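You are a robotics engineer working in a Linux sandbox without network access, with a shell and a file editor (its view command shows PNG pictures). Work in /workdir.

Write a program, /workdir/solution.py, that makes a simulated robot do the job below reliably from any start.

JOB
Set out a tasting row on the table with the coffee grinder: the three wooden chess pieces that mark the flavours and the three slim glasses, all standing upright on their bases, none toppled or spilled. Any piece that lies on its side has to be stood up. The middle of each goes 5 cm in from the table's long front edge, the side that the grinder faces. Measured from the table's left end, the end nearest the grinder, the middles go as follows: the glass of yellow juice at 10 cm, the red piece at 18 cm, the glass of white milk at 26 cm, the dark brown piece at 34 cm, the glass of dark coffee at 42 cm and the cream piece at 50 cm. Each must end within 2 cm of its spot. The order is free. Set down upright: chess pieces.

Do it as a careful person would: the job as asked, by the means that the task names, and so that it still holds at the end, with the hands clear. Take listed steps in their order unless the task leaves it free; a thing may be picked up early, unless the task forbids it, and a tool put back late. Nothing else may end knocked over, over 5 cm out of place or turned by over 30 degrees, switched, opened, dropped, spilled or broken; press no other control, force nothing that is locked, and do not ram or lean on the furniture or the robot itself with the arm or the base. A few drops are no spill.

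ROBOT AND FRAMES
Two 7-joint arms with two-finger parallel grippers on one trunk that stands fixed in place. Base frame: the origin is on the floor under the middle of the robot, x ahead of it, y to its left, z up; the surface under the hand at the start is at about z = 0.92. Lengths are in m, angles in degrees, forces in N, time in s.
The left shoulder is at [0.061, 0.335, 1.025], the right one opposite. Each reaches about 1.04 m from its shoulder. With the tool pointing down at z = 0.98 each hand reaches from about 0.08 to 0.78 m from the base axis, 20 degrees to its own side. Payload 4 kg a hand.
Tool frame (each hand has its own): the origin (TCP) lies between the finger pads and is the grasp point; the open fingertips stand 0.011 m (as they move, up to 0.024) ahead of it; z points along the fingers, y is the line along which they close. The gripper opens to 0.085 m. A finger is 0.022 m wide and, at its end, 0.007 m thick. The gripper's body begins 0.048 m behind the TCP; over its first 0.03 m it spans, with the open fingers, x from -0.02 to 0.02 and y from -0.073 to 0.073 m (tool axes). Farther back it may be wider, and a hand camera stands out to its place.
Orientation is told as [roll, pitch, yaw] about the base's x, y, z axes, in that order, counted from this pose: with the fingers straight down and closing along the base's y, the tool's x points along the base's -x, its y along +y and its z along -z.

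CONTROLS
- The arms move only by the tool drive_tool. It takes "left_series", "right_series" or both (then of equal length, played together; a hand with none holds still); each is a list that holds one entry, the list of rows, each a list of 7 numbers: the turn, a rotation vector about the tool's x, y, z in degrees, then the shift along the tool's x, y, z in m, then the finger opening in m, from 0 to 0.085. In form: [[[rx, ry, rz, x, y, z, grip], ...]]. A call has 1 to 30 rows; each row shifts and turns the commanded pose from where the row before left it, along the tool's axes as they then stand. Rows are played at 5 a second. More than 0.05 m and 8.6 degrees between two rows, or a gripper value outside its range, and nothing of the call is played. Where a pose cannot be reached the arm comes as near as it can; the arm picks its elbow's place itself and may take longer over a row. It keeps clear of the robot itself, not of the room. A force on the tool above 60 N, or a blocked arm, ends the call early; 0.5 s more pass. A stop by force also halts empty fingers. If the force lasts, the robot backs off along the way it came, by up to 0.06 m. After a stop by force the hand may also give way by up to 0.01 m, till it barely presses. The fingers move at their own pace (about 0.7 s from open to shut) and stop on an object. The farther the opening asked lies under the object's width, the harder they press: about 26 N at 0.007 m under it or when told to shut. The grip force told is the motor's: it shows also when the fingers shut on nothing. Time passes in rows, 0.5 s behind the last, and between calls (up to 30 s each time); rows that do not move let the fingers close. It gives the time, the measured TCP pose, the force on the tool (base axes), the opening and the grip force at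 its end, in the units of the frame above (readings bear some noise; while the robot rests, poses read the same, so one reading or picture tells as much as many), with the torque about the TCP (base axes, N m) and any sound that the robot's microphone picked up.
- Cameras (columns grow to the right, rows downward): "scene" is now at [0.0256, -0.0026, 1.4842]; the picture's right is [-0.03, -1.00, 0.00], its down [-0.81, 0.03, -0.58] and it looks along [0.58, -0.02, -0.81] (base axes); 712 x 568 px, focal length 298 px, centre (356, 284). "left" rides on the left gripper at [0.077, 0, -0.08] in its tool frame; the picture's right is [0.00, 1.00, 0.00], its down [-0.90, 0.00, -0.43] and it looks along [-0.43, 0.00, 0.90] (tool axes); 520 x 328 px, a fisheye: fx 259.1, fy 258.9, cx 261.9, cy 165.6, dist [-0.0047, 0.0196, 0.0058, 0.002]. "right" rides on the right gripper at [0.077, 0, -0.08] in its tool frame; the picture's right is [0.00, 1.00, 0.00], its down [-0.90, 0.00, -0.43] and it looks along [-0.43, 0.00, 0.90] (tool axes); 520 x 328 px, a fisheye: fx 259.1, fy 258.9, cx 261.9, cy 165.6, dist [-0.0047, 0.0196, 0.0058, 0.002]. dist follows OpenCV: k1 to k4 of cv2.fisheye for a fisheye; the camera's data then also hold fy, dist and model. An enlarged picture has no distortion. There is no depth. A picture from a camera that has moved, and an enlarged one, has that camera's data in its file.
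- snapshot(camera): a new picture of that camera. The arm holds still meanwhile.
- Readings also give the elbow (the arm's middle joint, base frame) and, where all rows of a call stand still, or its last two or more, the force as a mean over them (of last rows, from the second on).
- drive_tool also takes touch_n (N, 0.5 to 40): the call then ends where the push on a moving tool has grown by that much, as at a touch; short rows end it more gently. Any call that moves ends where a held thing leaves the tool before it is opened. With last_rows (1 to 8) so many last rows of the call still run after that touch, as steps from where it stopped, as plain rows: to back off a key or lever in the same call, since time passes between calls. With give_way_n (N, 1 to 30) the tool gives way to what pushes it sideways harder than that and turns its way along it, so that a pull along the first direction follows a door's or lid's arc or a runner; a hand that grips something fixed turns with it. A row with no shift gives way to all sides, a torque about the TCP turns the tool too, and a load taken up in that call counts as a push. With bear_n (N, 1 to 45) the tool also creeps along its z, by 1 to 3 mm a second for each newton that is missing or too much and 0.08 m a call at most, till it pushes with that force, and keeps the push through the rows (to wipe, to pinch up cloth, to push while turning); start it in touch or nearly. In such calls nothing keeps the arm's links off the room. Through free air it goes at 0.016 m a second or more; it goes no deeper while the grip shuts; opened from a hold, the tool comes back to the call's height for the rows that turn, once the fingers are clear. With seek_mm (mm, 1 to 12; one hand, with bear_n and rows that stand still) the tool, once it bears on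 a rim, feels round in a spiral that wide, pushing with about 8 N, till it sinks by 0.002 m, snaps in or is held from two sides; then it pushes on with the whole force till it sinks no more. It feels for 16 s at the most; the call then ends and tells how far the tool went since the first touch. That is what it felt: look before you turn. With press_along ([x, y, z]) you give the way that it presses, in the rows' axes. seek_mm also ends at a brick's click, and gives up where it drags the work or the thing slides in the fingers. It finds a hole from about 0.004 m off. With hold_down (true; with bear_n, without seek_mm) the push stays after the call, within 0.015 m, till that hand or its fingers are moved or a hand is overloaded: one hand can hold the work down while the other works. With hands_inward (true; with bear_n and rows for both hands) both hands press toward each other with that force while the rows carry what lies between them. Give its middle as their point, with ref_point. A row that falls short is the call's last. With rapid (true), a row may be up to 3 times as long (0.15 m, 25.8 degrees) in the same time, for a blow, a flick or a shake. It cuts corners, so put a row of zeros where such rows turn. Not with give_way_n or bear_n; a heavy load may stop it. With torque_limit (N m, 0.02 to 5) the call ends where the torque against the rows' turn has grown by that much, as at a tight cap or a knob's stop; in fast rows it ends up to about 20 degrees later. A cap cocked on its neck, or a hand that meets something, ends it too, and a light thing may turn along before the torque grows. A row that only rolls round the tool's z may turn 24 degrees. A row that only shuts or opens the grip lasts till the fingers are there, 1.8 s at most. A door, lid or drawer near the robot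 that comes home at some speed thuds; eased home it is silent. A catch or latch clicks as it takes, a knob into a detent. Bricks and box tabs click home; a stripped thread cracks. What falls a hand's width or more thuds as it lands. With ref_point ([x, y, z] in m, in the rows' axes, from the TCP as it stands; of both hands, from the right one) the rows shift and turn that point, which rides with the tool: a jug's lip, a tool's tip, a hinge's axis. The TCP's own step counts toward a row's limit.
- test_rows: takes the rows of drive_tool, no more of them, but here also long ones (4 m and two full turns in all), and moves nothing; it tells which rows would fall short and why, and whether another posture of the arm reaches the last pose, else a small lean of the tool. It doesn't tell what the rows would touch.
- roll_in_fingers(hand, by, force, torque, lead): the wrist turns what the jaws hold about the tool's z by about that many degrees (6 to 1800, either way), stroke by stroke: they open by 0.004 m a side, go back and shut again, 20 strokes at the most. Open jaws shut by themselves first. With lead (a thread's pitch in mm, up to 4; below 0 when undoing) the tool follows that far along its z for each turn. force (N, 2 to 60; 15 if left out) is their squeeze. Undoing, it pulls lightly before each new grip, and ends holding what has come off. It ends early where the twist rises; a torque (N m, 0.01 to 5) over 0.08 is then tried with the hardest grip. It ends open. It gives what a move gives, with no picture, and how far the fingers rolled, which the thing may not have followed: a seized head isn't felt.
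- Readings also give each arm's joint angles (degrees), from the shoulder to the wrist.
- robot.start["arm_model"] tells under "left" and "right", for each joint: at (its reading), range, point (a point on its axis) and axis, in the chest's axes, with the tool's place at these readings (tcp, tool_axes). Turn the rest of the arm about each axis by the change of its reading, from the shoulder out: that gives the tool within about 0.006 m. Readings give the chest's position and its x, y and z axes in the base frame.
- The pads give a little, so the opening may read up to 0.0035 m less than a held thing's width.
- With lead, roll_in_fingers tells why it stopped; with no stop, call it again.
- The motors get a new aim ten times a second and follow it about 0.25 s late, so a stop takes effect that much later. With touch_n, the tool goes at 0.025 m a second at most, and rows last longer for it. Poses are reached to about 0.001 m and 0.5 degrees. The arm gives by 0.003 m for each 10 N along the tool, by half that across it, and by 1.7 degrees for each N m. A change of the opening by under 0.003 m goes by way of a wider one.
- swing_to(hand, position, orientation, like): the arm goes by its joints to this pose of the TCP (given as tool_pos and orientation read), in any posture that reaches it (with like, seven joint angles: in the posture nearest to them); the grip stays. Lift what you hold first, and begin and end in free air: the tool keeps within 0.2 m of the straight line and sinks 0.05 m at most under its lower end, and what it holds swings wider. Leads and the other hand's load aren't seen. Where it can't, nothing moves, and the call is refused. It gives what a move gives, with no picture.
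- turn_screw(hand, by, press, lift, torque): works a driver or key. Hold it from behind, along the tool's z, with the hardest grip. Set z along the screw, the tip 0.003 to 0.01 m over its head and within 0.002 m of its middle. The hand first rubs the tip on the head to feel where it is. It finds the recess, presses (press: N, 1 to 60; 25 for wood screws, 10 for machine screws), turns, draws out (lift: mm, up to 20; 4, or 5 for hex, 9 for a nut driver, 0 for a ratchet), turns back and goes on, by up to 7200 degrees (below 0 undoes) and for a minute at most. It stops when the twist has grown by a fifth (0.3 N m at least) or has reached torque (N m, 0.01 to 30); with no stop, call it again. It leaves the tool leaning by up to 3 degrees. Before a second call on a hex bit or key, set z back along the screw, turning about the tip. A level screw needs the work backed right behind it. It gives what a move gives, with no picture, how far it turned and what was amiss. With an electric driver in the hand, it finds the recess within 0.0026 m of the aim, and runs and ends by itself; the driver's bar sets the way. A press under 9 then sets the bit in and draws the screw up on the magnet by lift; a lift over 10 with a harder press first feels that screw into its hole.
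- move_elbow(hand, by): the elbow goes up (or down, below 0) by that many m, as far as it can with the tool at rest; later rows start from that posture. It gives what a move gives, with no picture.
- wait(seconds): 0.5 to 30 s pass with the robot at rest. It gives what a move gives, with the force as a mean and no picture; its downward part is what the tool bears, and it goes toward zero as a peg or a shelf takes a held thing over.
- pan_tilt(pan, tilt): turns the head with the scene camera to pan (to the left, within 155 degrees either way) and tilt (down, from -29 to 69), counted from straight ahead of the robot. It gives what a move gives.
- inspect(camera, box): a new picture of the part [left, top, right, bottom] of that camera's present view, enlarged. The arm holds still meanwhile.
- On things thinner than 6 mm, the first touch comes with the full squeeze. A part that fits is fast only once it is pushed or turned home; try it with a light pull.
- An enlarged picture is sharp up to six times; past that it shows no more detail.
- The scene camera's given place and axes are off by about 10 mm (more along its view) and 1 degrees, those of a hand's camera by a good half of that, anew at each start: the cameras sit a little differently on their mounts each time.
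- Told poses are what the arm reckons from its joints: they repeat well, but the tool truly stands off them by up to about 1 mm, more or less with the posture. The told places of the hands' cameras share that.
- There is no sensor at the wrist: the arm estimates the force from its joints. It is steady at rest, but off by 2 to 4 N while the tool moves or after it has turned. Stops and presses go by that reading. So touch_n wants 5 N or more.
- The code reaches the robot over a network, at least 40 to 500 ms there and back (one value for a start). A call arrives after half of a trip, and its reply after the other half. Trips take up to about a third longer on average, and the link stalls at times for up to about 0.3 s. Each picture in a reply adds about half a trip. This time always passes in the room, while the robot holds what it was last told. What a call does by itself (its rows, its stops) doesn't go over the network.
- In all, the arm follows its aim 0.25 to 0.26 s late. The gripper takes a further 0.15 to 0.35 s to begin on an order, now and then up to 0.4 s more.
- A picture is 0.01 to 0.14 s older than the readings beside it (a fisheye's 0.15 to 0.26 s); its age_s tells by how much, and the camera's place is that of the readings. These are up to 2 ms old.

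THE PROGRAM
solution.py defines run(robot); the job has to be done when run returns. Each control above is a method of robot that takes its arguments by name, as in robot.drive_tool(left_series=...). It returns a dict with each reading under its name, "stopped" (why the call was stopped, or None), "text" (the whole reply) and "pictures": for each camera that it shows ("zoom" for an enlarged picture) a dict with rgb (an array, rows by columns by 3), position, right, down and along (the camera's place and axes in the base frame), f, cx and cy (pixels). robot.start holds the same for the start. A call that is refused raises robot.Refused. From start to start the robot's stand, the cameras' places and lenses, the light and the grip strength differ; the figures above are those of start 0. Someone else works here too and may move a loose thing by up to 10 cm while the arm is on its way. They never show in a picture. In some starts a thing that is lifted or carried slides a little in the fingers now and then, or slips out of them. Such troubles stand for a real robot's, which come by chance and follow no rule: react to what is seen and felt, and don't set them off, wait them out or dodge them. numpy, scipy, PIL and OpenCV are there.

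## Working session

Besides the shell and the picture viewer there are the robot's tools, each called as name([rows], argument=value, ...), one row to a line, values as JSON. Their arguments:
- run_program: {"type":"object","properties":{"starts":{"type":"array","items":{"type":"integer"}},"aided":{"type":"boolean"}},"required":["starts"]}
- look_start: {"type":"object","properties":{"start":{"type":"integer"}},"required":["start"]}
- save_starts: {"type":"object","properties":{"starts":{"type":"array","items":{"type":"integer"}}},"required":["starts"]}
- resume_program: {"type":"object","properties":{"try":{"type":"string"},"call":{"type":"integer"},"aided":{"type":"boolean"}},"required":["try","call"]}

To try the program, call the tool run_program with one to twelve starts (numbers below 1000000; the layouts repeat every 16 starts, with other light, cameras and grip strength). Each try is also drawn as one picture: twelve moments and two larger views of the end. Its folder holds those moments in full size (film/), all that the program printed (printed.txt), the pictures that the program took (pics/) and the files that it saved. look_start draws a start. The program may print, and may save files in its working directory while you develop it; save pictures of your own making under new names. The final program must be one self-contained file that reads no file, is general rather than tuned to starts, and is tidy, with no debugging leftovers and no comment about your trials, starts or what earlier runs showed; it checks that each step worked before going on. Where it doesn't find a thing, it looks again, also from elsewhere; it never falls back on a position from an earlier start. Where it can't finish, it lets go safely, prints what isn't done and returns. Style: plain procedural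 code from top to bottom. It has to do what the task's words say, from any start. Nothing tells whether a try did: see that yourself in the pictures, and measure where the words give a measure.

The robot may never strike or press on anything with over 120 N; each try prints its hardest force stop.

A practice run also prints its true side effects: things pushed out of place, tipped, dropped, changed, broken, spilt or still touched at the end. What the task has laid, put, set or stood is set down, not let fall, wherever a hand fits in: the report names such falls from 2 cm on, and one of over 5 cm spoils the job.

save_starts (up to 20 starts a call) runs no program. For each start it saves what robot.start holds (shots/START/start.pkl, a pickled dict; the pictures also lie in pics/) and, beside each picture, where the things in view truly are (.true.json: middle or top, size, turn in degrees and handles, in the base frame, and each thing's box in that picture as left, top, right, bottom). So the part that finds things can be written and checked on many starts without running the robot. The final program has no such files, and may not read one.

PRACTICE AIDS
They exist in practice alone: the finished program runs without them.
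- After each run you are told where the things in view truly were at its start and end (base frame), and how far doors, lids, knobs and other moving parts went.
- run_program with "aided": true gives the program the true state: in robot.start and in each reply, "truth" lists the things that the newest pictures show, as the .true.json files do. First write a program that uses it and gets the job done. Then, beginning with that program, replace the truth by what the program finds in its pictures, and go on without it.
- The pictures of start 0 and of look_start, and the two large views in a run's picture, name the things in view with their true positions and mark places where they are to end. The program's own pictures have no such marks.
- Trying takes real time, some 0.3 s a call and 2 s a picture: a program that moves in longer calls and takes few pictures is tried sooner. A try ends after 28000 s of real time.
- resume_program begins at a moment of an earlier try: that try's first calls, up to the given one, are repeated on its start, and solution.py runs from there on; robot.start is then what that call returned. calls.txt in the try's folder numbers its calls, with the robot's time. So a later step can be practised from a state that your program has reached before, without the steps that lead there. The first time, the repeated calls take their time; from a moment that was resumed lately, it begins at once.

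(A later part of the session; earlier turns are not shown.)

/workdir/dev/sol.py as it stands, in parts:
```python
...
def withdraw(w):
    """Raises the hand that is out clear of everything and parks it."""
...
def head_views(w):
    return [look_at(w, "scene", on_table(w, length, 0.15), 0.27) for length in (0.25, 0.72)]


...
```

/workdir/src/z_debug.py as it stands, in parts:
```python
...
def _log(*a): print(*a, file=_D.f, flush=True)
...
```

View /workdir/runs/037_start409/film.png

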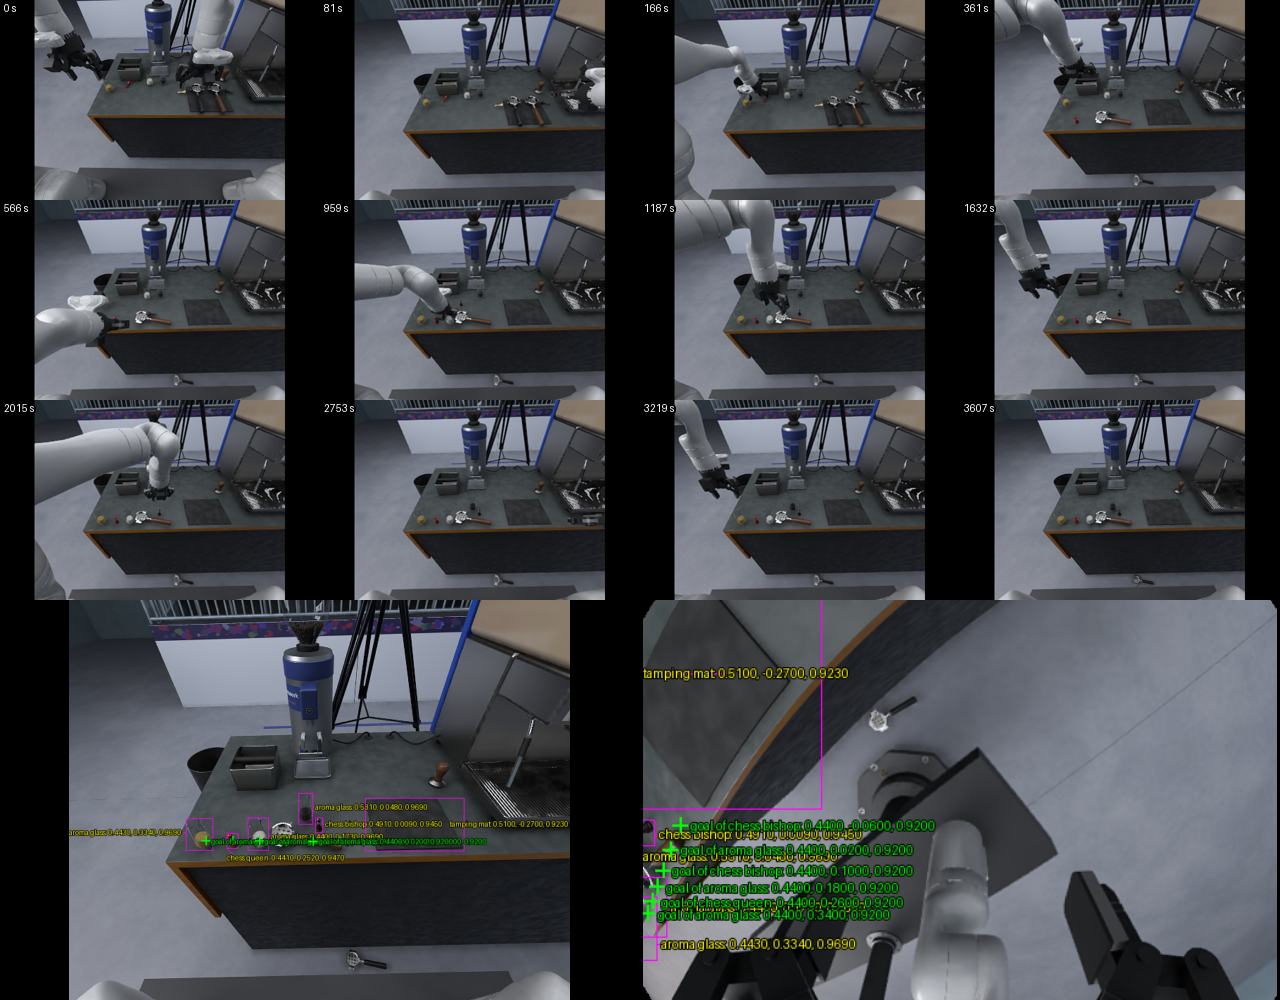

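```bash
cd /workdir && ls runs/037_start409 && cat runs/037_start409/printed.txt | head -30 && ls runs/037_start409/pics | wc -l && head -c 1500 runs/037_start409/calls.txt && cat dev/mont.py && cat src/z_debug.py && cat dev/build.sh
```

```text
calls.txt
film
film.png
pics
printed.txt
solution.py
Not done: the cream piece, the dark piece, the glass of coffee
1042
1 9.3 s swing_to
2 17.2 s swing_to
3 18.4 s pan_tilt
4 19.5 s wait
5 19.7 s snapshot
6 20.3 s inspect
7 20.5 s inspect
8 30.6 s swing_to
9 32.8 s drive_tool
10 33.9 s wait
11 34.1 s snapshot
12 35.8 s drive_tool
13 36.9 s wait
14 37.1 s snapshot
15 39.0 s drive_tool
16 40.1 s wait
17 40.3 s snapshot
18 42.9 s drive_tool
19 44.1 s wait
20 44.2 s snapshot
21 45.9 s drive_tool
22 47.0 s wait
23 47.2 s snapshot
24 49.6 s drive_tool
25 50.7 s wait
26 50.9 s snapshot
27 53.5 s drive_tool
28 54.7 s wait
29 54.8 s snapshot
30 56.5 s drive_tool
31 57.6 s wait
32 57.8 s snapshot
33 59.7 s drive_tool
34 60.8 s wait
35 61.0 s snapshot
36 62.1 s drive_tool
37 64.6 s drive_tool
38 70.3 s swing_to
39 76.2 s swing_to
40 78.2 s drive_tool
41 79.3 s wait
42 79.5 s snapshot
43 81.2 s drive_tool
44 82.3 s wait
45 82.5 s snapshot
46 84.2 s drive_tool
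47 85.3 s wait
48 85.4 s snapshot
49 88.0 s drive_tool
50 89.1 s wait
51 89.2 s snapshot
52 90.9 s drive_tool
53 92.1 s wait
54 92.2 s snapshot
55 94.4 s drive_tool
56 95.5 s wait
57 95.6 s snapshot
58 98.3 s drive_tool
59 99.5 s wait
60 99.6 s snapshot
61 101.3 s drive_tool
62 102.5 s wait
63 102.7 s snapshot
64 104.6 s drive_tool
65 105.8 s wait
66 105.9 s snapshot
67 107.0 s drive_tool
68 109.2 s drive_tool
69 114.7 s swing_to
70 144.9 s inspect
71 145.1 s inspect
72 151.3 s swing_to
73 151.4 s test_rows
74 157.5 s drive_tool
75 158.6 s wait
76 158.7 s snapshot
77 158.9 s inspect
78 159.1 s inspect
79 161.5 s wait
80 161.6 s inspect
81 164.6 s driimport sys,glob,os
from PIL import Image, ImageDraw
run,a,b,W,n=sys.argv[1],*map(int,sys.argv[2:6])
fs=sorted(glob.glob(f'/workdir/runs/{run}/pics/*.png'))[a:b]
im=Image.new('RGB',(W*n,W*(-(-len(fs)//n))))
for i,f in enumerate(fs):
    p=Image.open(f).convert('RGB'); p.thumbnail((W,W)); ImageDraw.Draw(p).text((4,4),os.path.basename(f),fill='yellow')
    im.paste(p,(i%n*W,i//n*W))
im.save('/workdir/dev/m.png')


# ================= development only
import pickle as _pk, time as _time, resource as _res
np.set_printoptions(precision=4, suppress=True, linewidth=220)
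_D = SimpleNamespace(f=None, T={}, views=[], n=0, w=None, aided=False)
def _log(*a): print(*a, file=_D.f, flush=True)
def _truth(r):
    th=r.get('truth',[]); T=_D.T
    b=[t for t in th if t['name']=='chess bishop']; g=[t for t in th if t['name']=='aroma glass']
    new={t['name']:t for t in th if 'tilt' in t and t not in b and t not in g}
    if 'chess queen' in new: new['red']=new.pop('chess queen')
    for l,ns in((b,['dark','cream']),(g,['juice','milk','coffee'])):
        if len(l)==len(ns): new.update(zip(ns,l))
        elif all(n in T for n in ns):
            for t in l: new[min(ns,key=lambda n:np.linalg.norm(np.array(T[n]['centre'])-t['centre']))]=t
    for n,t in new.items():
        k=lambda t:(t['centre'],t.get('yaw'),t.get('tilt'))
        if n in T and k(T[n])!=k(t): _log('      *',n,*k(t))
        T[n]=t
class _Proxy:
    def __init__(s,r): s._r=r; s.start=r.start; s.Refused=r.Refused; _truth(r.start)
    def __getattr__(s,m):
        def call(**kw):
            _D.n+=1
            try: r=getattr(s._r,m)(**kw)
            except s.Refused as e: _log('  #',_D.n,m,'REFUSED',e); raise
            h=kw.get('hand') or ('left' if 'left_series' in kw else 'right' if 'right_series' in kw else None)
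            if m=='test_rows': _log('  #',_D.n,'test',h,r['text'][:150].replace('\n',' '))
            elif h:
                ex=[l[:130] for l in r['text'].split('\n') if not l.startswith(('stopped','t:','left_','right_','chest','head','left joints','right joints'))]
                _log('  #',_D.n,f"{r['t']:.0f}s",m[:5],h[0],r[h+'_tool_pos'],r[h+'_orientation'],'g',r[h+'_grip_width'],'q',np.round(r[h+'_joint angles']).astype(int),('STOP '+r['stopped'][:75]) if r['stopped'] else '',*ex)
            elif m!='wait': _log('  #',_D.n,m,kw)
            _truth(r); return r
        return call
def _err(n,p):
    s=f"{middle(n,p)} hd {heading_of(p[1]):.0f} rise {rise_of(p[1]):.0f}"
    if n in _D.T: s+=f" err {np.round((middle(n,p)-_D.T[n]['centre'])[:2 if n in GLASSES else 3]*1000,1)} tilt {90-rise_of(p[1])-_D.T[n]['tilt']:.0f}"
    return s
def _wrap(name,after):
    fn=globals()[name]
    def g(*a,**k):
        t=_time.process_time()
        try: r=fn(*a,**k)
        except Trouble as e: _log('TROUBLE',name,e); raise
        after(r,_time.process_time()-t,*a); return r
    globals()[name]=g
def _pl(p): return {k:v for k,v in vars(p).items() if k!='route'}
def _keep(v,t,w,cam,reply):
    with open(f'v{len(_D.views)}.npy','wb') as f: np.save(f,v.rgb.astype(np.uint8))
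    if w.obstacles is not None:
        for i,(n,c,u,T) in enumerate(_D.views): _D.views[i]=(n,c,SimpleNamespace(**{**vars(u),'rgb':None,'masks':{}}),T)
    _D.views.append((_D.n,cam,v,dict(_D.T)))
_wrap('view_from',_keep)
_wrap('obstacle_columns',lambda r,t,w,p,th: setattr(w,'points',p))
_wrap('new_world',lambda r,t,*a: setattr(_D,'w',r))
_wrap('find_table',lambda r,t,*a: _log('TABLE',r))
_wrap('refine_resting',lambda r,t,v,n,p: _log('   fit',n,len(v),f'{r[0]:.2f}',_err(n,r[1])))
_wrap('find_rim',lambda r,t,*a: _log('   rim',f'{r[0]:.2f}',r[1][0]))
_wrap('turn_in_fingers',lambda r,t,*a: _log('   turned',r))
_wrap('measure_scene',lambda r,t,w: _log('SCENE',f'{t:.0f}s',[(c,np.round(m.offset*1000,1),np.round(Rotation.from_matrix(m.turn).as_rotvec(degrees=True),2)) for c,m in w.cameras.items()],len(w.obstacles)))
_wrap('take_stock',lambda r,t,w: _log('STOCK',f'{t:.0f}s','rss',_res.getrusage(_res.RUSAGE_SELF).ru_maxrss//1024,'missing',w.missing,'todo',not_done(w)))
_wrap('plans_for',lambda r,t,w,n: _log('PLANS',n,f'{t:.0f}s',len(r),r and _pl(min(r,key=lambda p:p.cost))))
_wrap('choose_plan',lambda r,t,w,n,p,l: _log('CHOSEN',n,f'{t:.0f}s',r and _pl(r)))
_wrap('carry_route',lambda r,t,*a: _log('   route',round(r[0],2),len(r[1]),'top',round(r[1][:,2].max(),3),'mid',r[1][len(r[1])//2]))
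_wrap('move_thing',lambda r,t,w,n,p: _log('MOVED',n))
_run=run
def run(robot):
    _D.f=open('log.txt','w')
    try: _run(_Proxy(robot))
    finally:
        import os
        for i,(_,_,v,_) in enumerate(_D.views): v.rgb=np.load(f'v{i}.npy'); v.masks={}; os.remove(f'v{i}.npy')
        w={k:v for k,v in vars(_D.w).items() if k not in('robot','read')}
        _pk.dump(dict(views=_D.views,w=w,start=robot.start),open('dump.pkl','wb'))
_wrap('backdrop',lambda r,t,w,v: _log('BACKDROP',None if w.backdrop is None else (np.abs(r-w.backdrop)>0.4).sum()))
#!/bin/bash
cd /workdir; cat src/a_head.py src/b_see.py src/c_move.py > dev/sol.py
if [ "$1" = final ]; then cp dev/sol.py solution.py; else cat dev/sol.py src/z_debug.py "$@" > solution.py; fi
python3 -c "import ast;ast.parse(open('solution.py').read())"; wc -l dev/sol.py
```

```bash
cd /workdir && ls runs/037_start409/pics/*.png | head -60 | xargs -n1 basename | tr '\n' ' '; sed -n 70,175p runs/037_start409/calls.txt | tr '\n' ';' ; python dev/mont.py 037_start409 24 48 300 6
```

```text
000_left.png 000_right.png 000_scene.png 007_scene.png 008_zoom.png 009_zoom.png 014_left.png 018_left.png 021_left.png 025_left.png 028_left.png 032_left.png 036_left.png 039_left.png 043_left.png 052_right.png 056_right.png 059_right.png 063_right.png 066_right.png 070_right.png 074_right.png 077_right.png 081_right.png 086_zoom.png 088_zoom.png 094_left.png 095_zoom.png 096_zoom.png 098_zoom.png 1000_zoom.png 1003_zoom.png 1006_zoom.png 1014_left.png 1015_zoom.png 1016_zoom.png 1018_zoom.png 101_zoom.png 1021_zoom.png 1033_zoom.png 1034_zoom.png 1038_zoom.png 1041_zoom.png 1044_zoom.png 1048_zoom.png 1051_zoom.png 1054_zoom.png 1061_zoom.png 1064_zoom.png 1067_zoom.png 1070_zoom.png 1073_zoom.png 1076_zoom.png 1084_left.png 1085_zoom.png 1086_zoom.png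 1088_zoom.png 1091_zoom.png 1104_zoom.png 1105_zoom.png 70 144.9 s inspect;71 145.1 s inspect;72 151.3 s swing_to;73 151.4 s test_rows;74 157.5 s drive_tool;75 158.6 s wait;76 158.7 s snapshot;77 158.9 s inspect;78 159.1 s inspect;79 161.5 s wait;80 161.6 s inspect;81 164.6 s drive_tool;82 165.7 s wait;83 165.8 s inspect;84 168.5 s drive_tool;85 170.6 s drive_tool;86 171.9 s drive_tool;87 175.9 s drive_tool;88 179.8 s drive_tool;89 180.9 s wait;90 182.1 s wait;91 182.2 s inspect;92 184.9 s drive_tool;93 186.1 s drive_tool;94 187.7 s drive_tool;95 189.2 s drive_tool;96 193.4 s drive_tool;97 202.4 s swing_to;98 202.5 s inspect;99 202.7 s inspect;100 208.4 s swing_to;101 208.5 s test_rows;102 211.6 s drive_tool;103 212.7 s wait;104 212.8 s snapshot;105 213.0 s inspect;106 213.2 s inspect;107 215.3 s wait;108 215.4 s inspect;109 218.9 s drive_tool;110 220.0 s wait;111 220.2 s inspect;112 223.0 s drive_tool;113 224.9 s drive_tool;114 226.2 s drive_tool;115 230.0 s drive_tool;116 236.4 s drive_tool;117 237.5 s wait;118 238.7 s wait;119 238.8 s inspect;120 241.4 s drive_tool;121 242.9 s drive_tool;122 244.3 s drive_tool;123 245.8 s drive_tool;124 248.8 s drive_tool;125 255.3 s swing_to;126 257.3 s drive_tool;127 262.5 s swing_to;128 262.6 s inspect;129 262.9 s inspect;130 279.2 s swing_to;131 279.4 s test_rows;132 283.1 s drive_tool;133 284.2 s wait;134 284.4 s snapshot;135 284.6 s inspect;136 284.8 s inspect;137 286.9 s wait;138 287.0 s inspect;139 289.8 s drive_tool;140 290.9 s wait;141 291.0 s inspect;142 293.6 s drive_tool;143 295.2 s drive_tool;144 297.6 s drive_tool;145 301.5 s drive_tool;146 305.3 s drive_tool;147 306.4 s wait;148 308.2 s drive_tool;149 309.8 s drive_tool;150 311.3 s drive_tool;151 313.3 s drive_tool;152 314.5 s drive_tool;153 319.6 s drive_tool;154 323.6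 s swing_to;155 323.8 s inspect;156 324.0 s inspect;157 340.6 s swing_to;158 342.6 s drive_tool;159 343.7 s wait;160 343.9 s inspect;161 348.5 s drive_tool;162 349.6 s wait;163 349.7 s inspect;164 353.6 s drive_tool;165 354.8 s wait;166 354.9 s inspect;167 360.6 s drive_tool;168 361.7 s wait;169 361.8 s inspect;170 366.0 s drive_tool;171 367.2 s wait;172 367.3 s inspect;173 371.5 s drive_tool;174 372.6 s wait;175 372.8 s inspect;
```

View /workdir/dev/m.png

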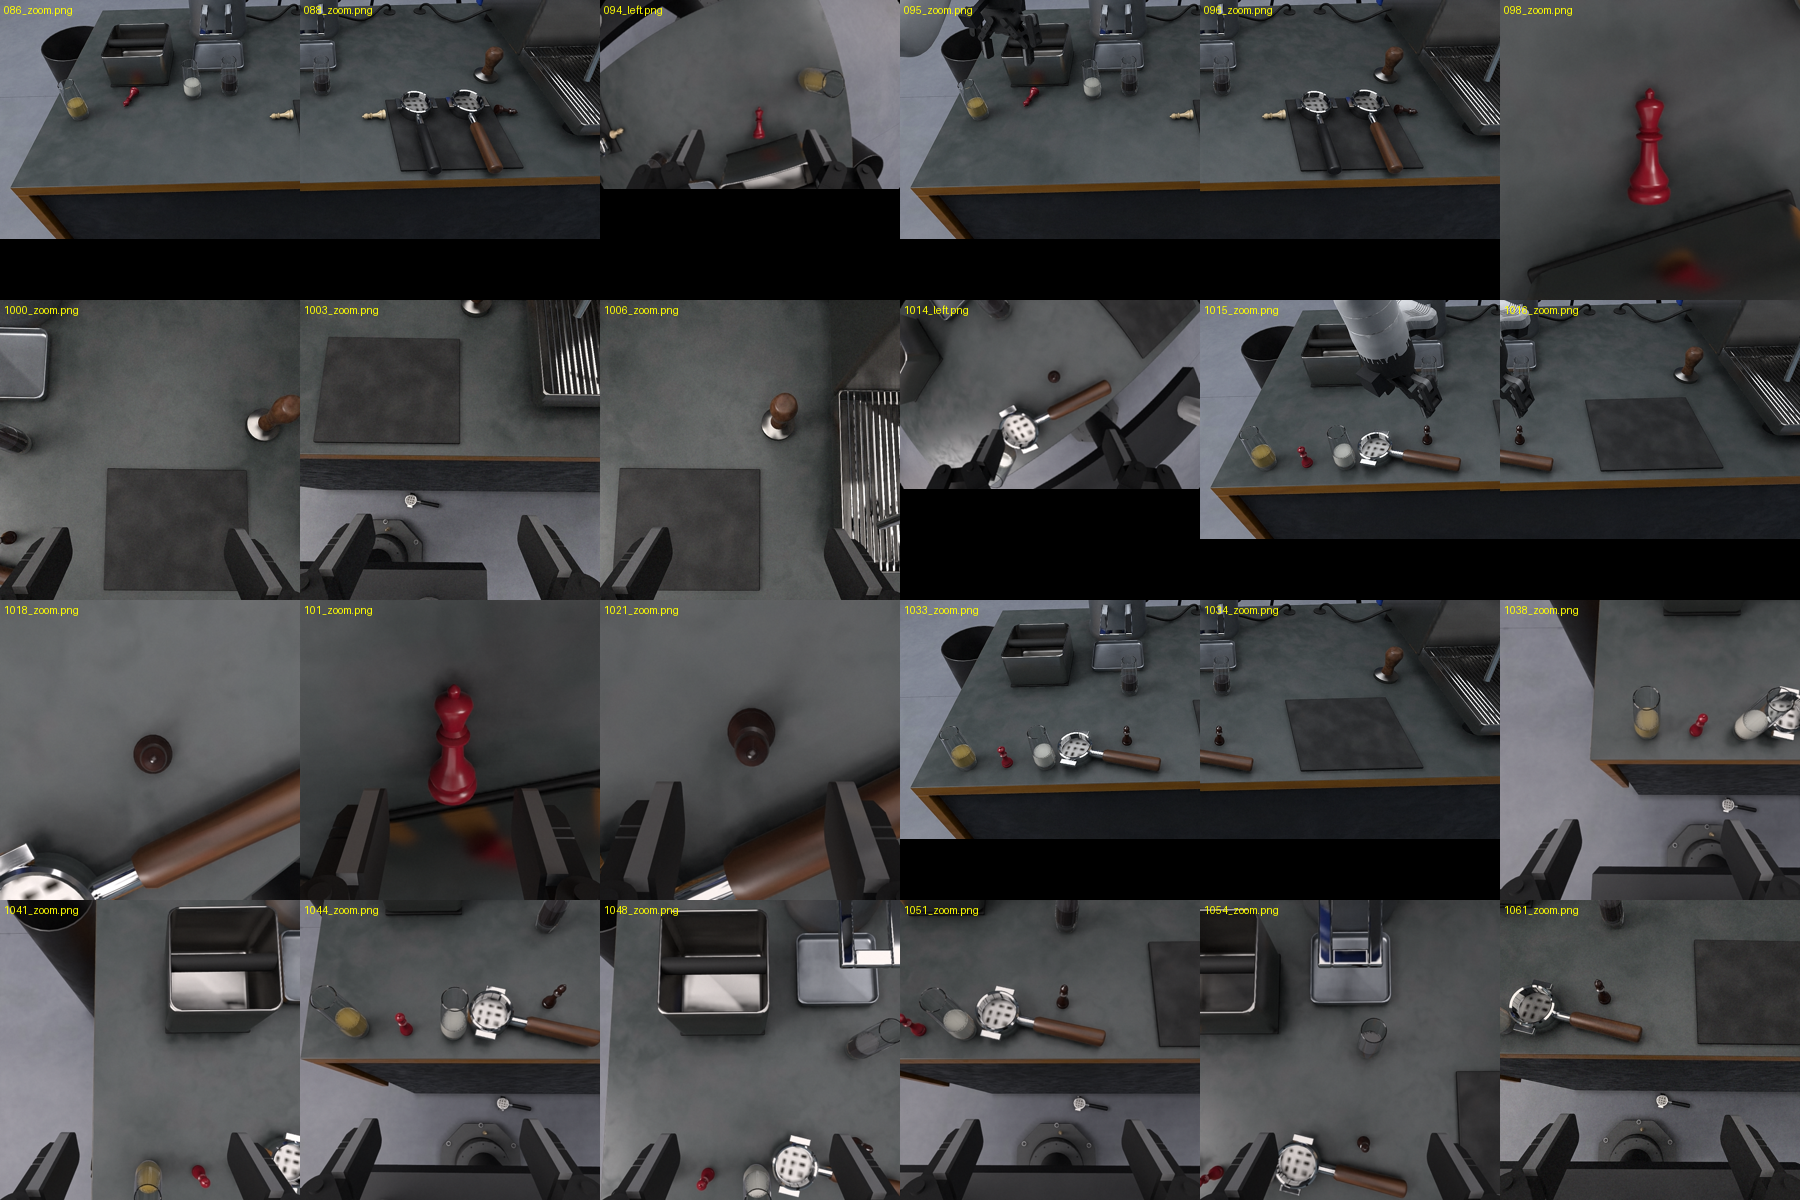

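```bash
cd /workdir && sed -i "s|fs=sorted(glob.glob(f'/workdir/runs/{run}/pics/\*.png'))|fs=sorted(glob.glob(f'/workdir/runs/{run}/pics/*.png'),key=lambda f:int(os.path.basename(f).split('_')[0]))|" dev/mont.py && python dev/mont.py 037_start409 40 49 520 3
```

```text
(no output)
```

View /workdir/dev/m.png

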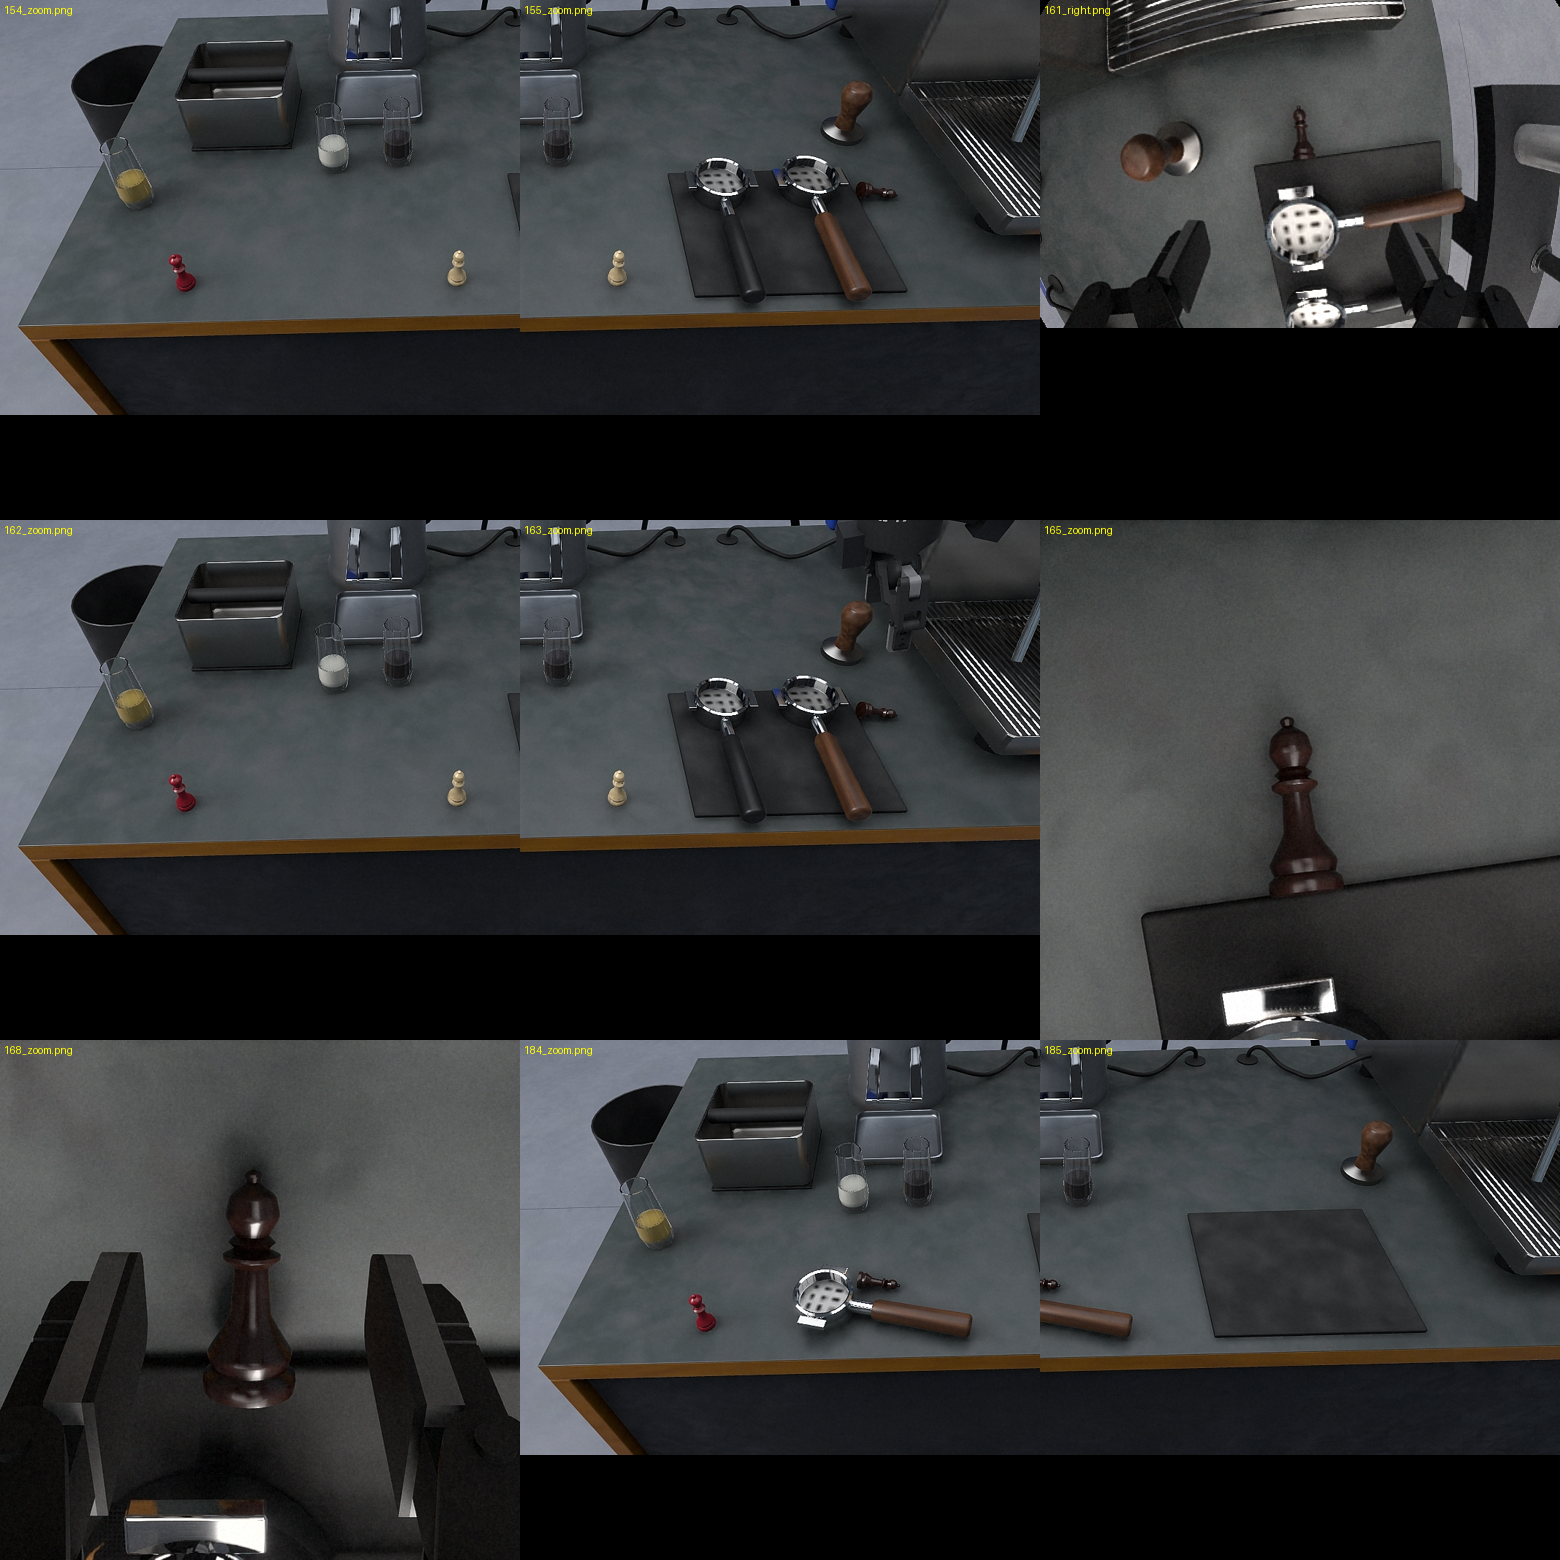

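```bash
cd /workdir && ls dev && cat > dev/t_three.py <<'EOF'

_mt=move_thing
class _Done(BaseException): pass
_routes=[]
_fo=follow
def follow(w,hand,name,route):
    _routes.append((name,route.copy())); w.routes=_routes
    _log('ROUTE',name); _log(np.round(route,3))
    return _fo(w,hand,name,route)
def move_thing(w,name,plan):
    _mt(w,name,plan)
    if name=='dark':
        withdraw(w); head_views(w); raise _Done
_r2=run
def run(robot):
    try: _r2(robot)
    except _Done: pass
EOF
dev/build.sh dev/t_three.py; cat runs/037_start409/pics/052_right.json; cat dev/wd.py; cat dev/lg.sh
```

```text
a.png
a1.py
a10.py
a11.py
a12.py
a13.py
a14.py
a15.py
a16.py
a2.py
a20.py
a21.py
a3.py
a4.py
a5.py
a6.py
a7.py
a8.py
a9.py
b.png
b1.txt
b2.py
b2.txt
b2_new.txt
b2_old.txt
b3.py
bench.pkl
bench.py
build.sh
db.pkl
e1.py
e2.py
e20.py
e21.py
e22.py
e23.py
e24.py
e25.py
e26.py
e3.py
e4.py
e5.py
e6.py
ed.py
final_v1.py
final_v2.py
g1.py
gt.pkl
h1.npy
h1.py
h2.py
jumps.py
kin.py
ld.py
lg.sh
m.png
m0.png
m1.png
m101.png
m2.png
m3.png
maps.py
margins.py
mc.py
mc1.txt
mc2.txt
mem.py
mkbench.py
mont.py
o.png
old
per.py
proto.py
show.py
sol.py
src_v1
t1.py
t2.py
t3.py
t4.py
t5.py
t_drag.py
t_glassfirst.py
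t_gtilt.py
t_short.py
t_shuffle.py
t_tilt.py
trk.py
wd.py
x_collect.py
1322 dev/sol.py
{"position": [0.3119, -0.3959, 1.2293], "right": [0.0321, -0.9995, -0.0047], "down": [-0.9831, -0.0308, -0.1805], "along": [0.1803, 0.0104, -0.9836], "f": 259.1, "cx": 261.9, "cy": 165.6, "fy": 258.9, "dist": [-0.0047, 0.0196, 0.0058, 0.002], "model": "fisheye", "age_s": 0.173}import re,glob,sys,numpy as np,collections
D=[]
for f in sorted(glob.glob('/workdir/runs/*/log.txt')):
    if f.split('/')[-2]<sys.argv[1]: continue
    L=open(f).read().split('\n'); st=None; z=0.969; tl=0
    for i,l in enumerate(L):
        m=re.match(r'\s+# (\d+) \d+s drive (\w) \[(.*?)\] \[.*?\] g ([\d.]+)',l)
        if not m: continue
        g=float(m[4]); hz=float(m[3].split(',')[2])
        t=re.match(r'\s+\* (juice|milk|coffee) \[(.*?)\]',L[i+1])
        if t: z=float(t[2].split(',')[2])
        if 0.03<g<0.04:
            if st is None: st=(g,hz); z=0.969
            elif hz-st[1]>0.009 and 'STOP' not in l: D.append((round((hz-st[1]-(z-0.969))*1000),round((st[0]-g)*1000,1)))
        else: st=None
print('no slide',sorted(collections.Counter(b for a,b in D if a<3).items())); print('slides',sorted(d for d in D if d[0]>=3))
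#!/bin/bash
# usage: lg.sh run pattern
grep -n -E "$2" /workdir/runs/$1/log.txt | sed -E "s/np.float64\(([0-9]+\.[0-9]{1,2})[0-9]*\)/\1/g; s/array//g; s/'//g" | tr -s ' ' | cut -c1-${3:-210}
```

run_program(starts=[409], aided=true)

```text
start 409: the program ran to its end; ended at 330 s after 156 calls; force stops 0; side effects: none; picture: runs/038_start409/film.png
truly, at the start (base frame, m): chess queen middle [0.627, 0.242, 0.928], turned -110.0 degrees; machine table top [0.53, 0.0, 0.92], turned -90.0 degrees; chess bishop middle [0.558, -0.416, 0.931], turned 2.0 degrees; chess bishop middle [0.556, -0.116, 0.928], turned -180.0 degrees; aroma glass middle [0.58, 0.35, 0.969], turned -90.0 degrees; aroma glass middle [0.64, 0.09, 0.969], turned -90.0 degrees; aroma glass middle [0.65, 0.0, 0.969], turned -90.0 degrees; black-handled portafilter middle [0.5, -0.21, 0.941], turned -90.0 degrees; tamping mat middle [0.51, -0.27, 0.923], turned -90.0 degrees; wood-handled portafilter middle [0.5, -0.325, 0.941], turned -90.0 degrees; grinder power switch middle [0.775, 0.03, 1.208], turned to 50.0 degrees (shut 0.0, open 50.0)
truly, at the end (base frame, m): chess queen middle [0.444, 0.256, 0.947], turned 153.0 degrees; machine table top [0.53, 0.0, 0.92], turned -90.0 degrees; chess bishop middle [0.489, 0.049, 0.928], turned -5.0 degrees; chess bishop middle [0.441, -0.065, 0.945], turned 99.0 degrees; aroma glass middle [0.58, 0.35, 0.969], turned -90.0 degrees; aroma glass middle [0.64, 0.09, 0.969], turned -90.0 degrees; aroma glass middle [0.65, 0.0, 0.969], turned -90.0 degrees; wood-handled portafilter middle [0.5, -0.325, 0.941], turned -90.0 degrees; tamping mat middle [0.51, -0.27, 0.923], turned -90.0 degrees; black-handled portafilter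 middle [0.5, -0.21, 0.941], turned -90.0 degrees
truly, parts that move: grinder power switch turns from 0 (shut) to 50 (open) degrees: 50 at the start, 50 to 50 on the way, 50 at the end; grind key slides from 0 (shut) to 2 (open) mm: -0 at the start, -0 to -0 on the way, -0 at the end
```

```bash
cd /workdir && grep -n "SCENE" runs/038_start409/log.txt | cut -c1-400; awk '/PLANS dark/{p=1} p' runs/038_start409/log.txt | sed -E "s/np.float64\(([0-9]+\.[0-9]{1,2})[0-9]*\)/\1/g; s/array//g" | cut -c1-200 | head -110; cat dev/maps.py dev/ld.py dev/margins.py; diff <(head -156 runs/037_start409/calls.txt) runs/038_start409/calls.txt | head -8
```

```text
97:SCENE 62s [('scene', array([ 12.4,   5.9, -20.5]), array([0.47, 0.06, 1.48])), ('left', array([ 6. , -1.5, -1.2]), array([ 0.34, -0.61,  0.15])), ('right', array([1.9, 0.6, 0.8]), array([ 0.45,  0.68, -0.52]))] 16789
PLANS dark 1s 40 {'cost': 5.11, 'hand': 'right', 'opening': 0.042, 'grasp': ([  0.5578,  -0.4259,   0.9472, -98.1958,  11.    ]), 'release': ([  0.4895,   0.0412,   0.9472, -98.1958,  11.    ])}
   route 1.14 34 top 0.992 mid [  0.4801  -0.2045   0.9839 -98.1958  11.    ]
   route 1.14 35 top 0.992 mid [  0.4818  -0.1896   0.9839 -83.8881  11.    ]
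   route 1.14 33 top 0.992 mid [  0.4807  -0.2145   0.9879 -91.1958  11.    ]
   route 1.14 35 top 0.992 mid [  0.4827  -0.1889   0.9839 -76.7343  11.    ]
   route 1.14 35 top 0.992 mid [  0.4809  -0.19     0.9839 -91.042   11.    ]
   route 1.14 35 top 0.993 mid [  0.4824  -0.1873   0.9845 -76.7343  20.    ]
   route 1.14 34 top 0.993 mid [  0.482   -0.2021   0.9845 -83.5558  20.    ]
   route 1.14 31 top 0.993 mid [  0.4803  -0.2271   0.9885 -98.1958  20.    ]
   route 1.14 33 top 0.993 mid [  0.4808  -0.2127   0.9885 -91.1958  20.    ]
   route 1.14 34 top 0.993 mid [  0.4827  -0.2016   0.9845 -76.2358  20.    ]
   route 1.14 34 top 0.992 mid [  0.4801  -0.2045   0.9839 -98.1958  11.    ]
   route 1.14 35 top 0.992 mid [  0.4818  -0.1896   0.9839 -83.8881  11.    ]
   route 1.14 33 top 0.992 mid [  0.4807  -0.2145   0.9879 -91.1958  11.    ]
   route 1.14 35 top 0.992 mid [  0.4827  -0.1889   0.9839 -76.7343  11.    ]
   route 1.14 35 top 0.992 mid [  0.4809  -0.19     0.9839 -91.042   11.    ]
   route 1.14 35 top 0.993 mid [  0.4824  -0.1873   0.9845 -76.7343  20.    ]
   route 1.14 34 top 0.993 mid [  0.482   -0.2021   0.9845 -83.5558  20.    ]
   route 1.14 31 top 0.993 mid [  0.4803  -0.2271   0.9885 -98.1958  20.    ]
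   route 1.14 33 top 0.993 mid [  0.4808  -0.2127   0.9885 -91.1958  20.    ]
   route 1.14 34 top 0.993 mid [  0.4827  -0.2016   0.9845 -76.2358  20.    ]
  # 131 285s swing r [0.439, -0.3783, 1.1304] [0.1, -0.1, 173.7] g 0.0851 q [-10   9  -3  81   1  90   0] 
  # 132 test right every row is in reach
CHOSEN dark 13s {'cost': 6.24, 'hand': 'right', 'opening': 0.042, 'grasp': ([  0.5578,  -0.4259,   0.9472, -98.1958,  11.    ]), 'release': ([  0.4895,   0.0412,   0.9472, -98.1958,  11.    ])}
  # 133 289s drive r [0.5655, -0.3732, 1.08] [-0.3, 15.1, 81.3] g 0.0851 q [ 12  29  14  64   8  89 -98] 
  # 135 snapshot {'camera': 'right'}
  # 136 inspect {'camera': 'scene', 'box': [157, 184, 398, 425]}
  # 137 inspect {'camera': 'scene', 'box': [367, 183, 608, 424]}
   rim 0.56 [0.5782 0.3503 0.92  ]
   rim 0.42 [0.6383 0.0915 0.92  ]
   rim 0.34 [0.6478 0.0015 0.92  ]
   rim 0.33 [0.6475 0.0018 0.92  ]
   fit red 1 0.92 [0.4435 0.2585 0.947 ] hd 0 rise 90 err [-0.5  2.5  0. ] tilt 0
   fit cream 1 0.89 [ 0.4401 -0.0623  0.945 ] hd 0 rise 90 err [-0.9  2.7  0. ] tilt 0
  # 139 inspect {'camera': 'right', 'box': [188, 57, 334, 203]}
   fit dark 1 0.90 [ 0.5569 -0.4154  0.9285] hd -91 rise -5 err [-1.1  0.6 -2.5] tilt -7
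  # 140 296s drive r [0.5564, -0.4238, 0.9822] [0.1, 10.8, 88.6] g 0.0425 q [  4  29  12  81   5  69 -86] 
  # 142 inspect {'camera': 'right', 'box': [171, 128, 348, 305]}
   fit dark 2 0.82 [ 0.5569 -0.4156  0.9318] hd -91 rise -7 err [-1.1  0.4  0.8] tilt -5
   fit dark 1 0.75 [ 0.5571 -0.4154  0.9318] hd -92 rise -7 err [-0.9  0.6  0.8] tilt -5
  # 143 300s drive r [0.5565, -0.4246, 0.9478] [0.2, 10.9, 89.1] g 0.0425 q [  3  31  12  85   5  64 -86] 
  # 144 301s drive r [0.5565, -0.4245, 0.9479] [0.1, 10.9, 89.1] g 0.0121 q [  4  31  12  85   5  64 -86] 
      * dark [0.556, -0.416, 0.932] 5.0 102
   route 1.44 31 top 0.993 mid [  0.4883  -0.1966   0.9847 -94.5574  10.95  ]
ROUTE dark
[[  0.556  -0.424   0.981 -90.919  10.9  ]
 [  0.552  -0.409   0.989 -91.161  10.903]
 [  0.547  -0.394   0.989 -91.404  10.907]
 [  0.543  -0.379   0.993 -91.647  10.91 ]
 [  0.538  -0.364   0.993 -91.889  10.913]
 [  0.534  -0.349   0.993 -92.132  10.917]
 [  0.529  -0.333   0.993 -92.374  10.92 ]
 [  0.525  -0.318   0.993 -92.617  10.923]
 [  0.52   -0.303   0.993 -92.859  10.927]
 [  0.516  -0.288   0.993 -93.102  10.93 ]
 [  0.511  -0.273   0.989 -93.345  10.933]
 [  0.507  -0.257   0.989 -93.587  10.937]
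 [  0.502  -0.242   0.989 -93.83   10.94 ]
 [  0.497  -0.227   0.989 -94.072  10.943]
 [  0.493  -0.212   0.985 -94.315  10.947]
 [  0.488  -0.197   0.985 -94.557  10.95 ]
 [  0.488  -0.181   0.985 -94.8    10.953]
 [  0.488  -0.165   0.977 -95.043  10.957]
 [  0.489  -0.149   0.957 -95.285  10.96 ]
 [  0.489  -0.133   0.957 -95.528  10.963]
 [  0.489  -0.117   0.957 -95.77   10.967]
 [  0.489  -0.102   0.957 -96.013  10.97 ]
 [  0.489  -0.086   0.957 -96.255  10.973]
 [  0.489  -0.07    0.957 -96.498  10.977]
 [  0.489  -0.054   0.957 -96.74   10.98 ]
 [  0.489  -0.038   0.957 -96.983  10.983]
 [  0.489  -0.022   0.957 -97.226  10.987]
 [  0.489  -0.006   0.957 -97.468  10.99 ]
 [  0.489   0.009   0.957 -97.711  10.993]
 [  0.489   0.025   0.957 -97.953  10.997]
 [  0.489   0.041   0.957 -98.196  11.   ]]
  # 145 304s drive r [0.556, -0.4244, 0.9805] [0.1, 10.9, 89.1] g 0.0121 q [  4  29  13  82   5  69 -85] 
      * dark [0.556, -0.415, 0.964] 4.0 102
  # 146 308s drive r [0.4893, -0.1962, 0.984] [0.1, 10.8, 85.4] g 0.0121 q [  30   26   10   86    6   73 -117] 
      * dark [0.49, -0.187, 0.968] 1.0 102
  # 147 311s drive r [0.4899, 0.0411, 0.9568] [0.0, 11.0, 81.8] g 0.0121 q [  48   46    8   54    2   89 -140] 
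      * dark [0.491, 0.05, 0.941] -3.0 102
      * dark [0.491, 0.05, 0.94] -3.0 102
  # 149 315s drive r [0.4898, 0.041, 0.9473] [0.1, 11.0, 81.8] g 0.0121 q [  48   47    8   55    1   87 -140] STOP stopped in row 9 (right hand): the force on the tool changed by as much as 
      * dark [0.491, 0.05, 0.931] -3.0 102
  # 150 316s drive r [0.4898, 0.041, 0.9473] [0.1, 11.0, 81.8] g 0.042 q [  48   47    8   55    1   87 -140] 
      * dark [0.489, 0.049, 0.928] -5.0 95
  # 151 318s drive r [0.4913, 0.0534, 1.0299] [0.0, 11.0, 81.8] g 0.042 q [  48   47    8   38    1  103 -140] 
MOVED dark
  # 152 320s drive r [0.491, 0.0533, 1.0808] [0.0, 10.9, 81.8] g 0.042 q [  47   50    9   24    0  115 -139] 
  # 153 325s drive r [0.3427, -0.0797, 1.129] [0.3, 0.2, -138.2] g 0.0851 q [ 28   9 -16  82   3  89  -2] 
  # 154 329s swing r [0.237, -0.4827, 1.1597] [0.2, 0.0, 139.8] g 0.0851 q [-45 -11  -3  95   0  96   2] 
  # 155 inspect {'camera': 'scene', 'box': [157, 184, 398, 425]}
  # 156 inspect {'camera': 'scene', 'box': [367, 183, 608, 424]}
from ld import *
ims=[]
for r in sys.argv[1:]:
    V,w,st=load(r); T=V[0][3]
    P=[w.obstacles]+([rings(body(n),*tpose(T[n])).reshape(-1,3) for n in ROW] if T else [])
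    im=hm(np.vstack(P),w.corner); cv2.putText(im,r,(20,490),0,1,(255,255,255),2)
    ims.append(cv2.resize(im,None,fx=.6,fy=.6,interpolation=cv2.INTER_AREA))
if len(ims)%2: ims.append(ims[0]*0)
save('o.png',np.vstack([np.hstack(ims[i:i+2]) for i in range(0,len(ims),2)]))
import sys,pickle,numpy as np,cv2
sys.path.insert(0,'/workdir/dev')
import sol
from sol import *
np.set_printoptions(precision=4,suppress=True,linewidth=200)
def load(run):
    d=pickle.load(open(f'/workdir/runs/{run}/dump.pkl','rb'))
    for _,_,v,_ in d['views']: v.rgb=v.rgb.astype(np.float32); v.masks={}
    return d['views'],SimpleNamespace(**d['w']),d['start']
def save(name,img): cv2.imwrite('/workdir/dev/'+name,np.clip(img,0,255).astype(np.uint8)[...,::-1] if img.ndim==3 else np.clip(img,0,255).astype(np.uint8))
def tpose(t):
    e=np.radians(90-t['tilt']);hd=np.radians(t['yaw']-90); a=np.array([np.cos(e)*np.cos(hd),np.cos(e)*np.sin(hd),np.sin(e)])
    return np.array(t['centre'])-a*t['size'][2]/2,a
def feats(view,blur):
    logs = np.log(cv2.GaussianBlur(view.rgb, (0, 0), blur) / view.white + 0.04)
    r, y = logs[..., 0] - logs[..., 1], logs[..., 1] - logs[..., 2]
    return np.dstack([logs.mean(2), np.hypot(r, y), np.degrees(np.arctan2(y, r)),r,y])
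def trueC(T): return np.array(T['juice']['centre'])*[1,1,0]+[-0.19,0.09,0.92]
def hm(P,C):
    im=np.zeros((520,1150,3),np.uint8); P=P[np.argsort(P[:,2])]
    cs=cv2.applyColorMap(np.uint8(np.clip((P[:,2:]-0.92)/0.13,0,1)*255),cv2.COLORMAP_JET)[:,0,::-1]
    for p,c in zip(P,cs): cv2.circle(im,(int((C[1]-p[1])*1000+30),int(500-(p[0]-C[0])*1000)),2,c.tolist(),-1)
    return im
from ld import *
import re
for run in sys.argv[1:]:
    views,w,start=load(run)
    hv=[(n,v,T) for n,c,v,T in views if c=='scene'][1:]
    out=[]
    for pair in (hv[2:4],hv[-2:]):
        T=pair[1][2]; s=''
        for n in ROW:
            p=np.r_[T[n]['centre'][:2],0.92]
            r=max(((*locate(v,n,p),v) for _,v,_ in pair),key=lambda r:r[0])
            s+=f' {n[:2]} {r[0]:.2f}'+(f'/{find_rim(r[2],p)[0]:.2f}' if n in GLASSES else '')+f' {np.linalg.norm(under(n,r[1])-p)*1000:.0f}'
        out.append(s)
    L=open(f'/workdir/runs/{run}/log.txt').read()
    close={}
    for m in re.finditer(r"inspect \{'camera': '(?:left|right)'.*\n((?:   (?:fit|rim).*\n)+)",L):
        for k in re.finditer(r'(?:fit (\w+) 1|(rim)) ([\d.]+)',m[1]): n=k[1] or k[2]; close[n]=min(close.get(n,1),float(k[3]))
    print(run[-7:],' |'.join(out),'|',' '.join(f'{k[:2]} {v}' for k,v in close.items()),flush=True)
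4c4
< 4 19.5 s wait
---
> 4 19.6 s wait
8,156c8,156
< 8 30.6 s swing_to
< 9 32.8 s drive_tool
< 10 33.9 s wait
```

```bash
cd /workdir && cat > solution.py <<'EOF'
def run(robot):
    s=robot.start
    print({k:s[k] for k in s if k.startswith('right')})
    r=robot.snapshot(camera='right')
    r=robot.inspect(camera='scene',box=[300,200,560,400])
    for t in r.get('truth',[]):
        if 'bishop' in t['name'] or 'porta' in t['name']: print(t['name'],t.get('centre'),t.get('size'),t.get('yaw'),t.get('tilt'))
EOF
```

```text
(no output)
```

resume_program(try="037_start409", call=144, aided=true)

```text
start 409: the program ran to its end; ended at 298 s after 2 calls; force stops 0; side effects: chess brown is still touched; picture: runs/039_start409/film.png
truly, at the start (base frame, m): chess queen middle [0.627, 0.242, 0.928], turned -110.0 degrees; machine table top [0.53, 0.0, 0.92], turned -90.0 degrees; chess bishop middle [0.558, -0.416, 0.931], turned 2.0 degrees; chess bishop middle [0.556, -0.116, 0.928], turned -180.0 degrees; aroma glass middle [0.58, 0.35, 0.969], turned -90.0 degrees; aroma glass middle [0.64, 0.09, 0.969], turned -90.0 degrees; aroma glass middle [0.65, 0.0, 0.969], turned -90.0 degrees; black-handled portafilter middle [0.5, -0.21, 0.941], turned -90.0 degrees; tamping mat middle [0.51, -0.27, 0.923], turned -90.0 degrees; wood-handled portafilter middle [0.5, -0.325, 0.941], turned -90.0 degrees; grinder power switch middle [0.775, 0.03, 1.208], turned to 50.0 degrees (shut 0.0, open 50.0)
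truly, at the end (base frame, m): chess queen middle [0.441, 0.252, 0.947], turned 154.0 degrees; machine table top [0.53, 0.0, 0.92], turned -90.0 degrees; chess bishop middle [0.557, -0.417, 0.95], turned -11.0 degrees; chess bishop middle [0.439, -0.065, 0.945], turned 100.0 degrees; aroma glass middle [0.58, 0.35, 0.969], turned -90.0 degrees; aroma glass middle [0.64, 0.09, 0.969], turned -90.0 degrees; aroma glass middle [0.65, 0.0, 0.969], turned -90.0 degrees; wood-handled portafilter middle [0.5, -0.325, 0.941], turned -90.0 degrees; coffee tamper middle [0.69, -0.42, 0.962], turned -90.0 degrees; tamping mat middle [0.51, -0.27, 0.923], turned -90.0 degrees; black-handled portafilter middle [0.5, -0.21, 0.941], turned -90.0 degrees; espresso machine lead middle [0.965, -0.409, 0.947]
truly, parts that move: grinder power switch turns from 0 (shut) to 50 (open) degrees: 50 at the start, 50 to 50 on the way, 50 at the end; grind key slides from 0 (shut) to 2 (open) mm: -0 at the start, -0 to -0 on the way, -0 at the end
{'right_tool_pos': [0.5568, -0.4247, 0.9802], 'right_orientation': [0.0, 11.0, 88.9], 'right_wrist_force': [0.6, -1.3, -0.8], 'right_moment': [0.26, 0.16, -0.14], 'right_grip_width': 0.0121, 'right_finger_force': 24.2, 'right_joint angles': [2.9, 29.1, 11.5, 81.5, 5.7, 68.9, -86.0], 'right_elbow': [0.266, -0.325, 1.3921], "right joints allow a turn about the tool's z of": [140.0, -300.0]}
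chess bishop [0.557, -0.417, 0.95] [0.022, 0.022, 0.05] -11.0 66
chess bishop [0.439, -0.065, 0.945] [0.022, 0.022, 0.05] 100.0 0
wood-handled portafilter [0.5, -0.325, 0.941] [0.089, 0.21, 0.03] -90.0 0
black-handled portafilter [0.5, -0.21, 0.941] [0.089, 0.21, 0.03] -90.0 0
```

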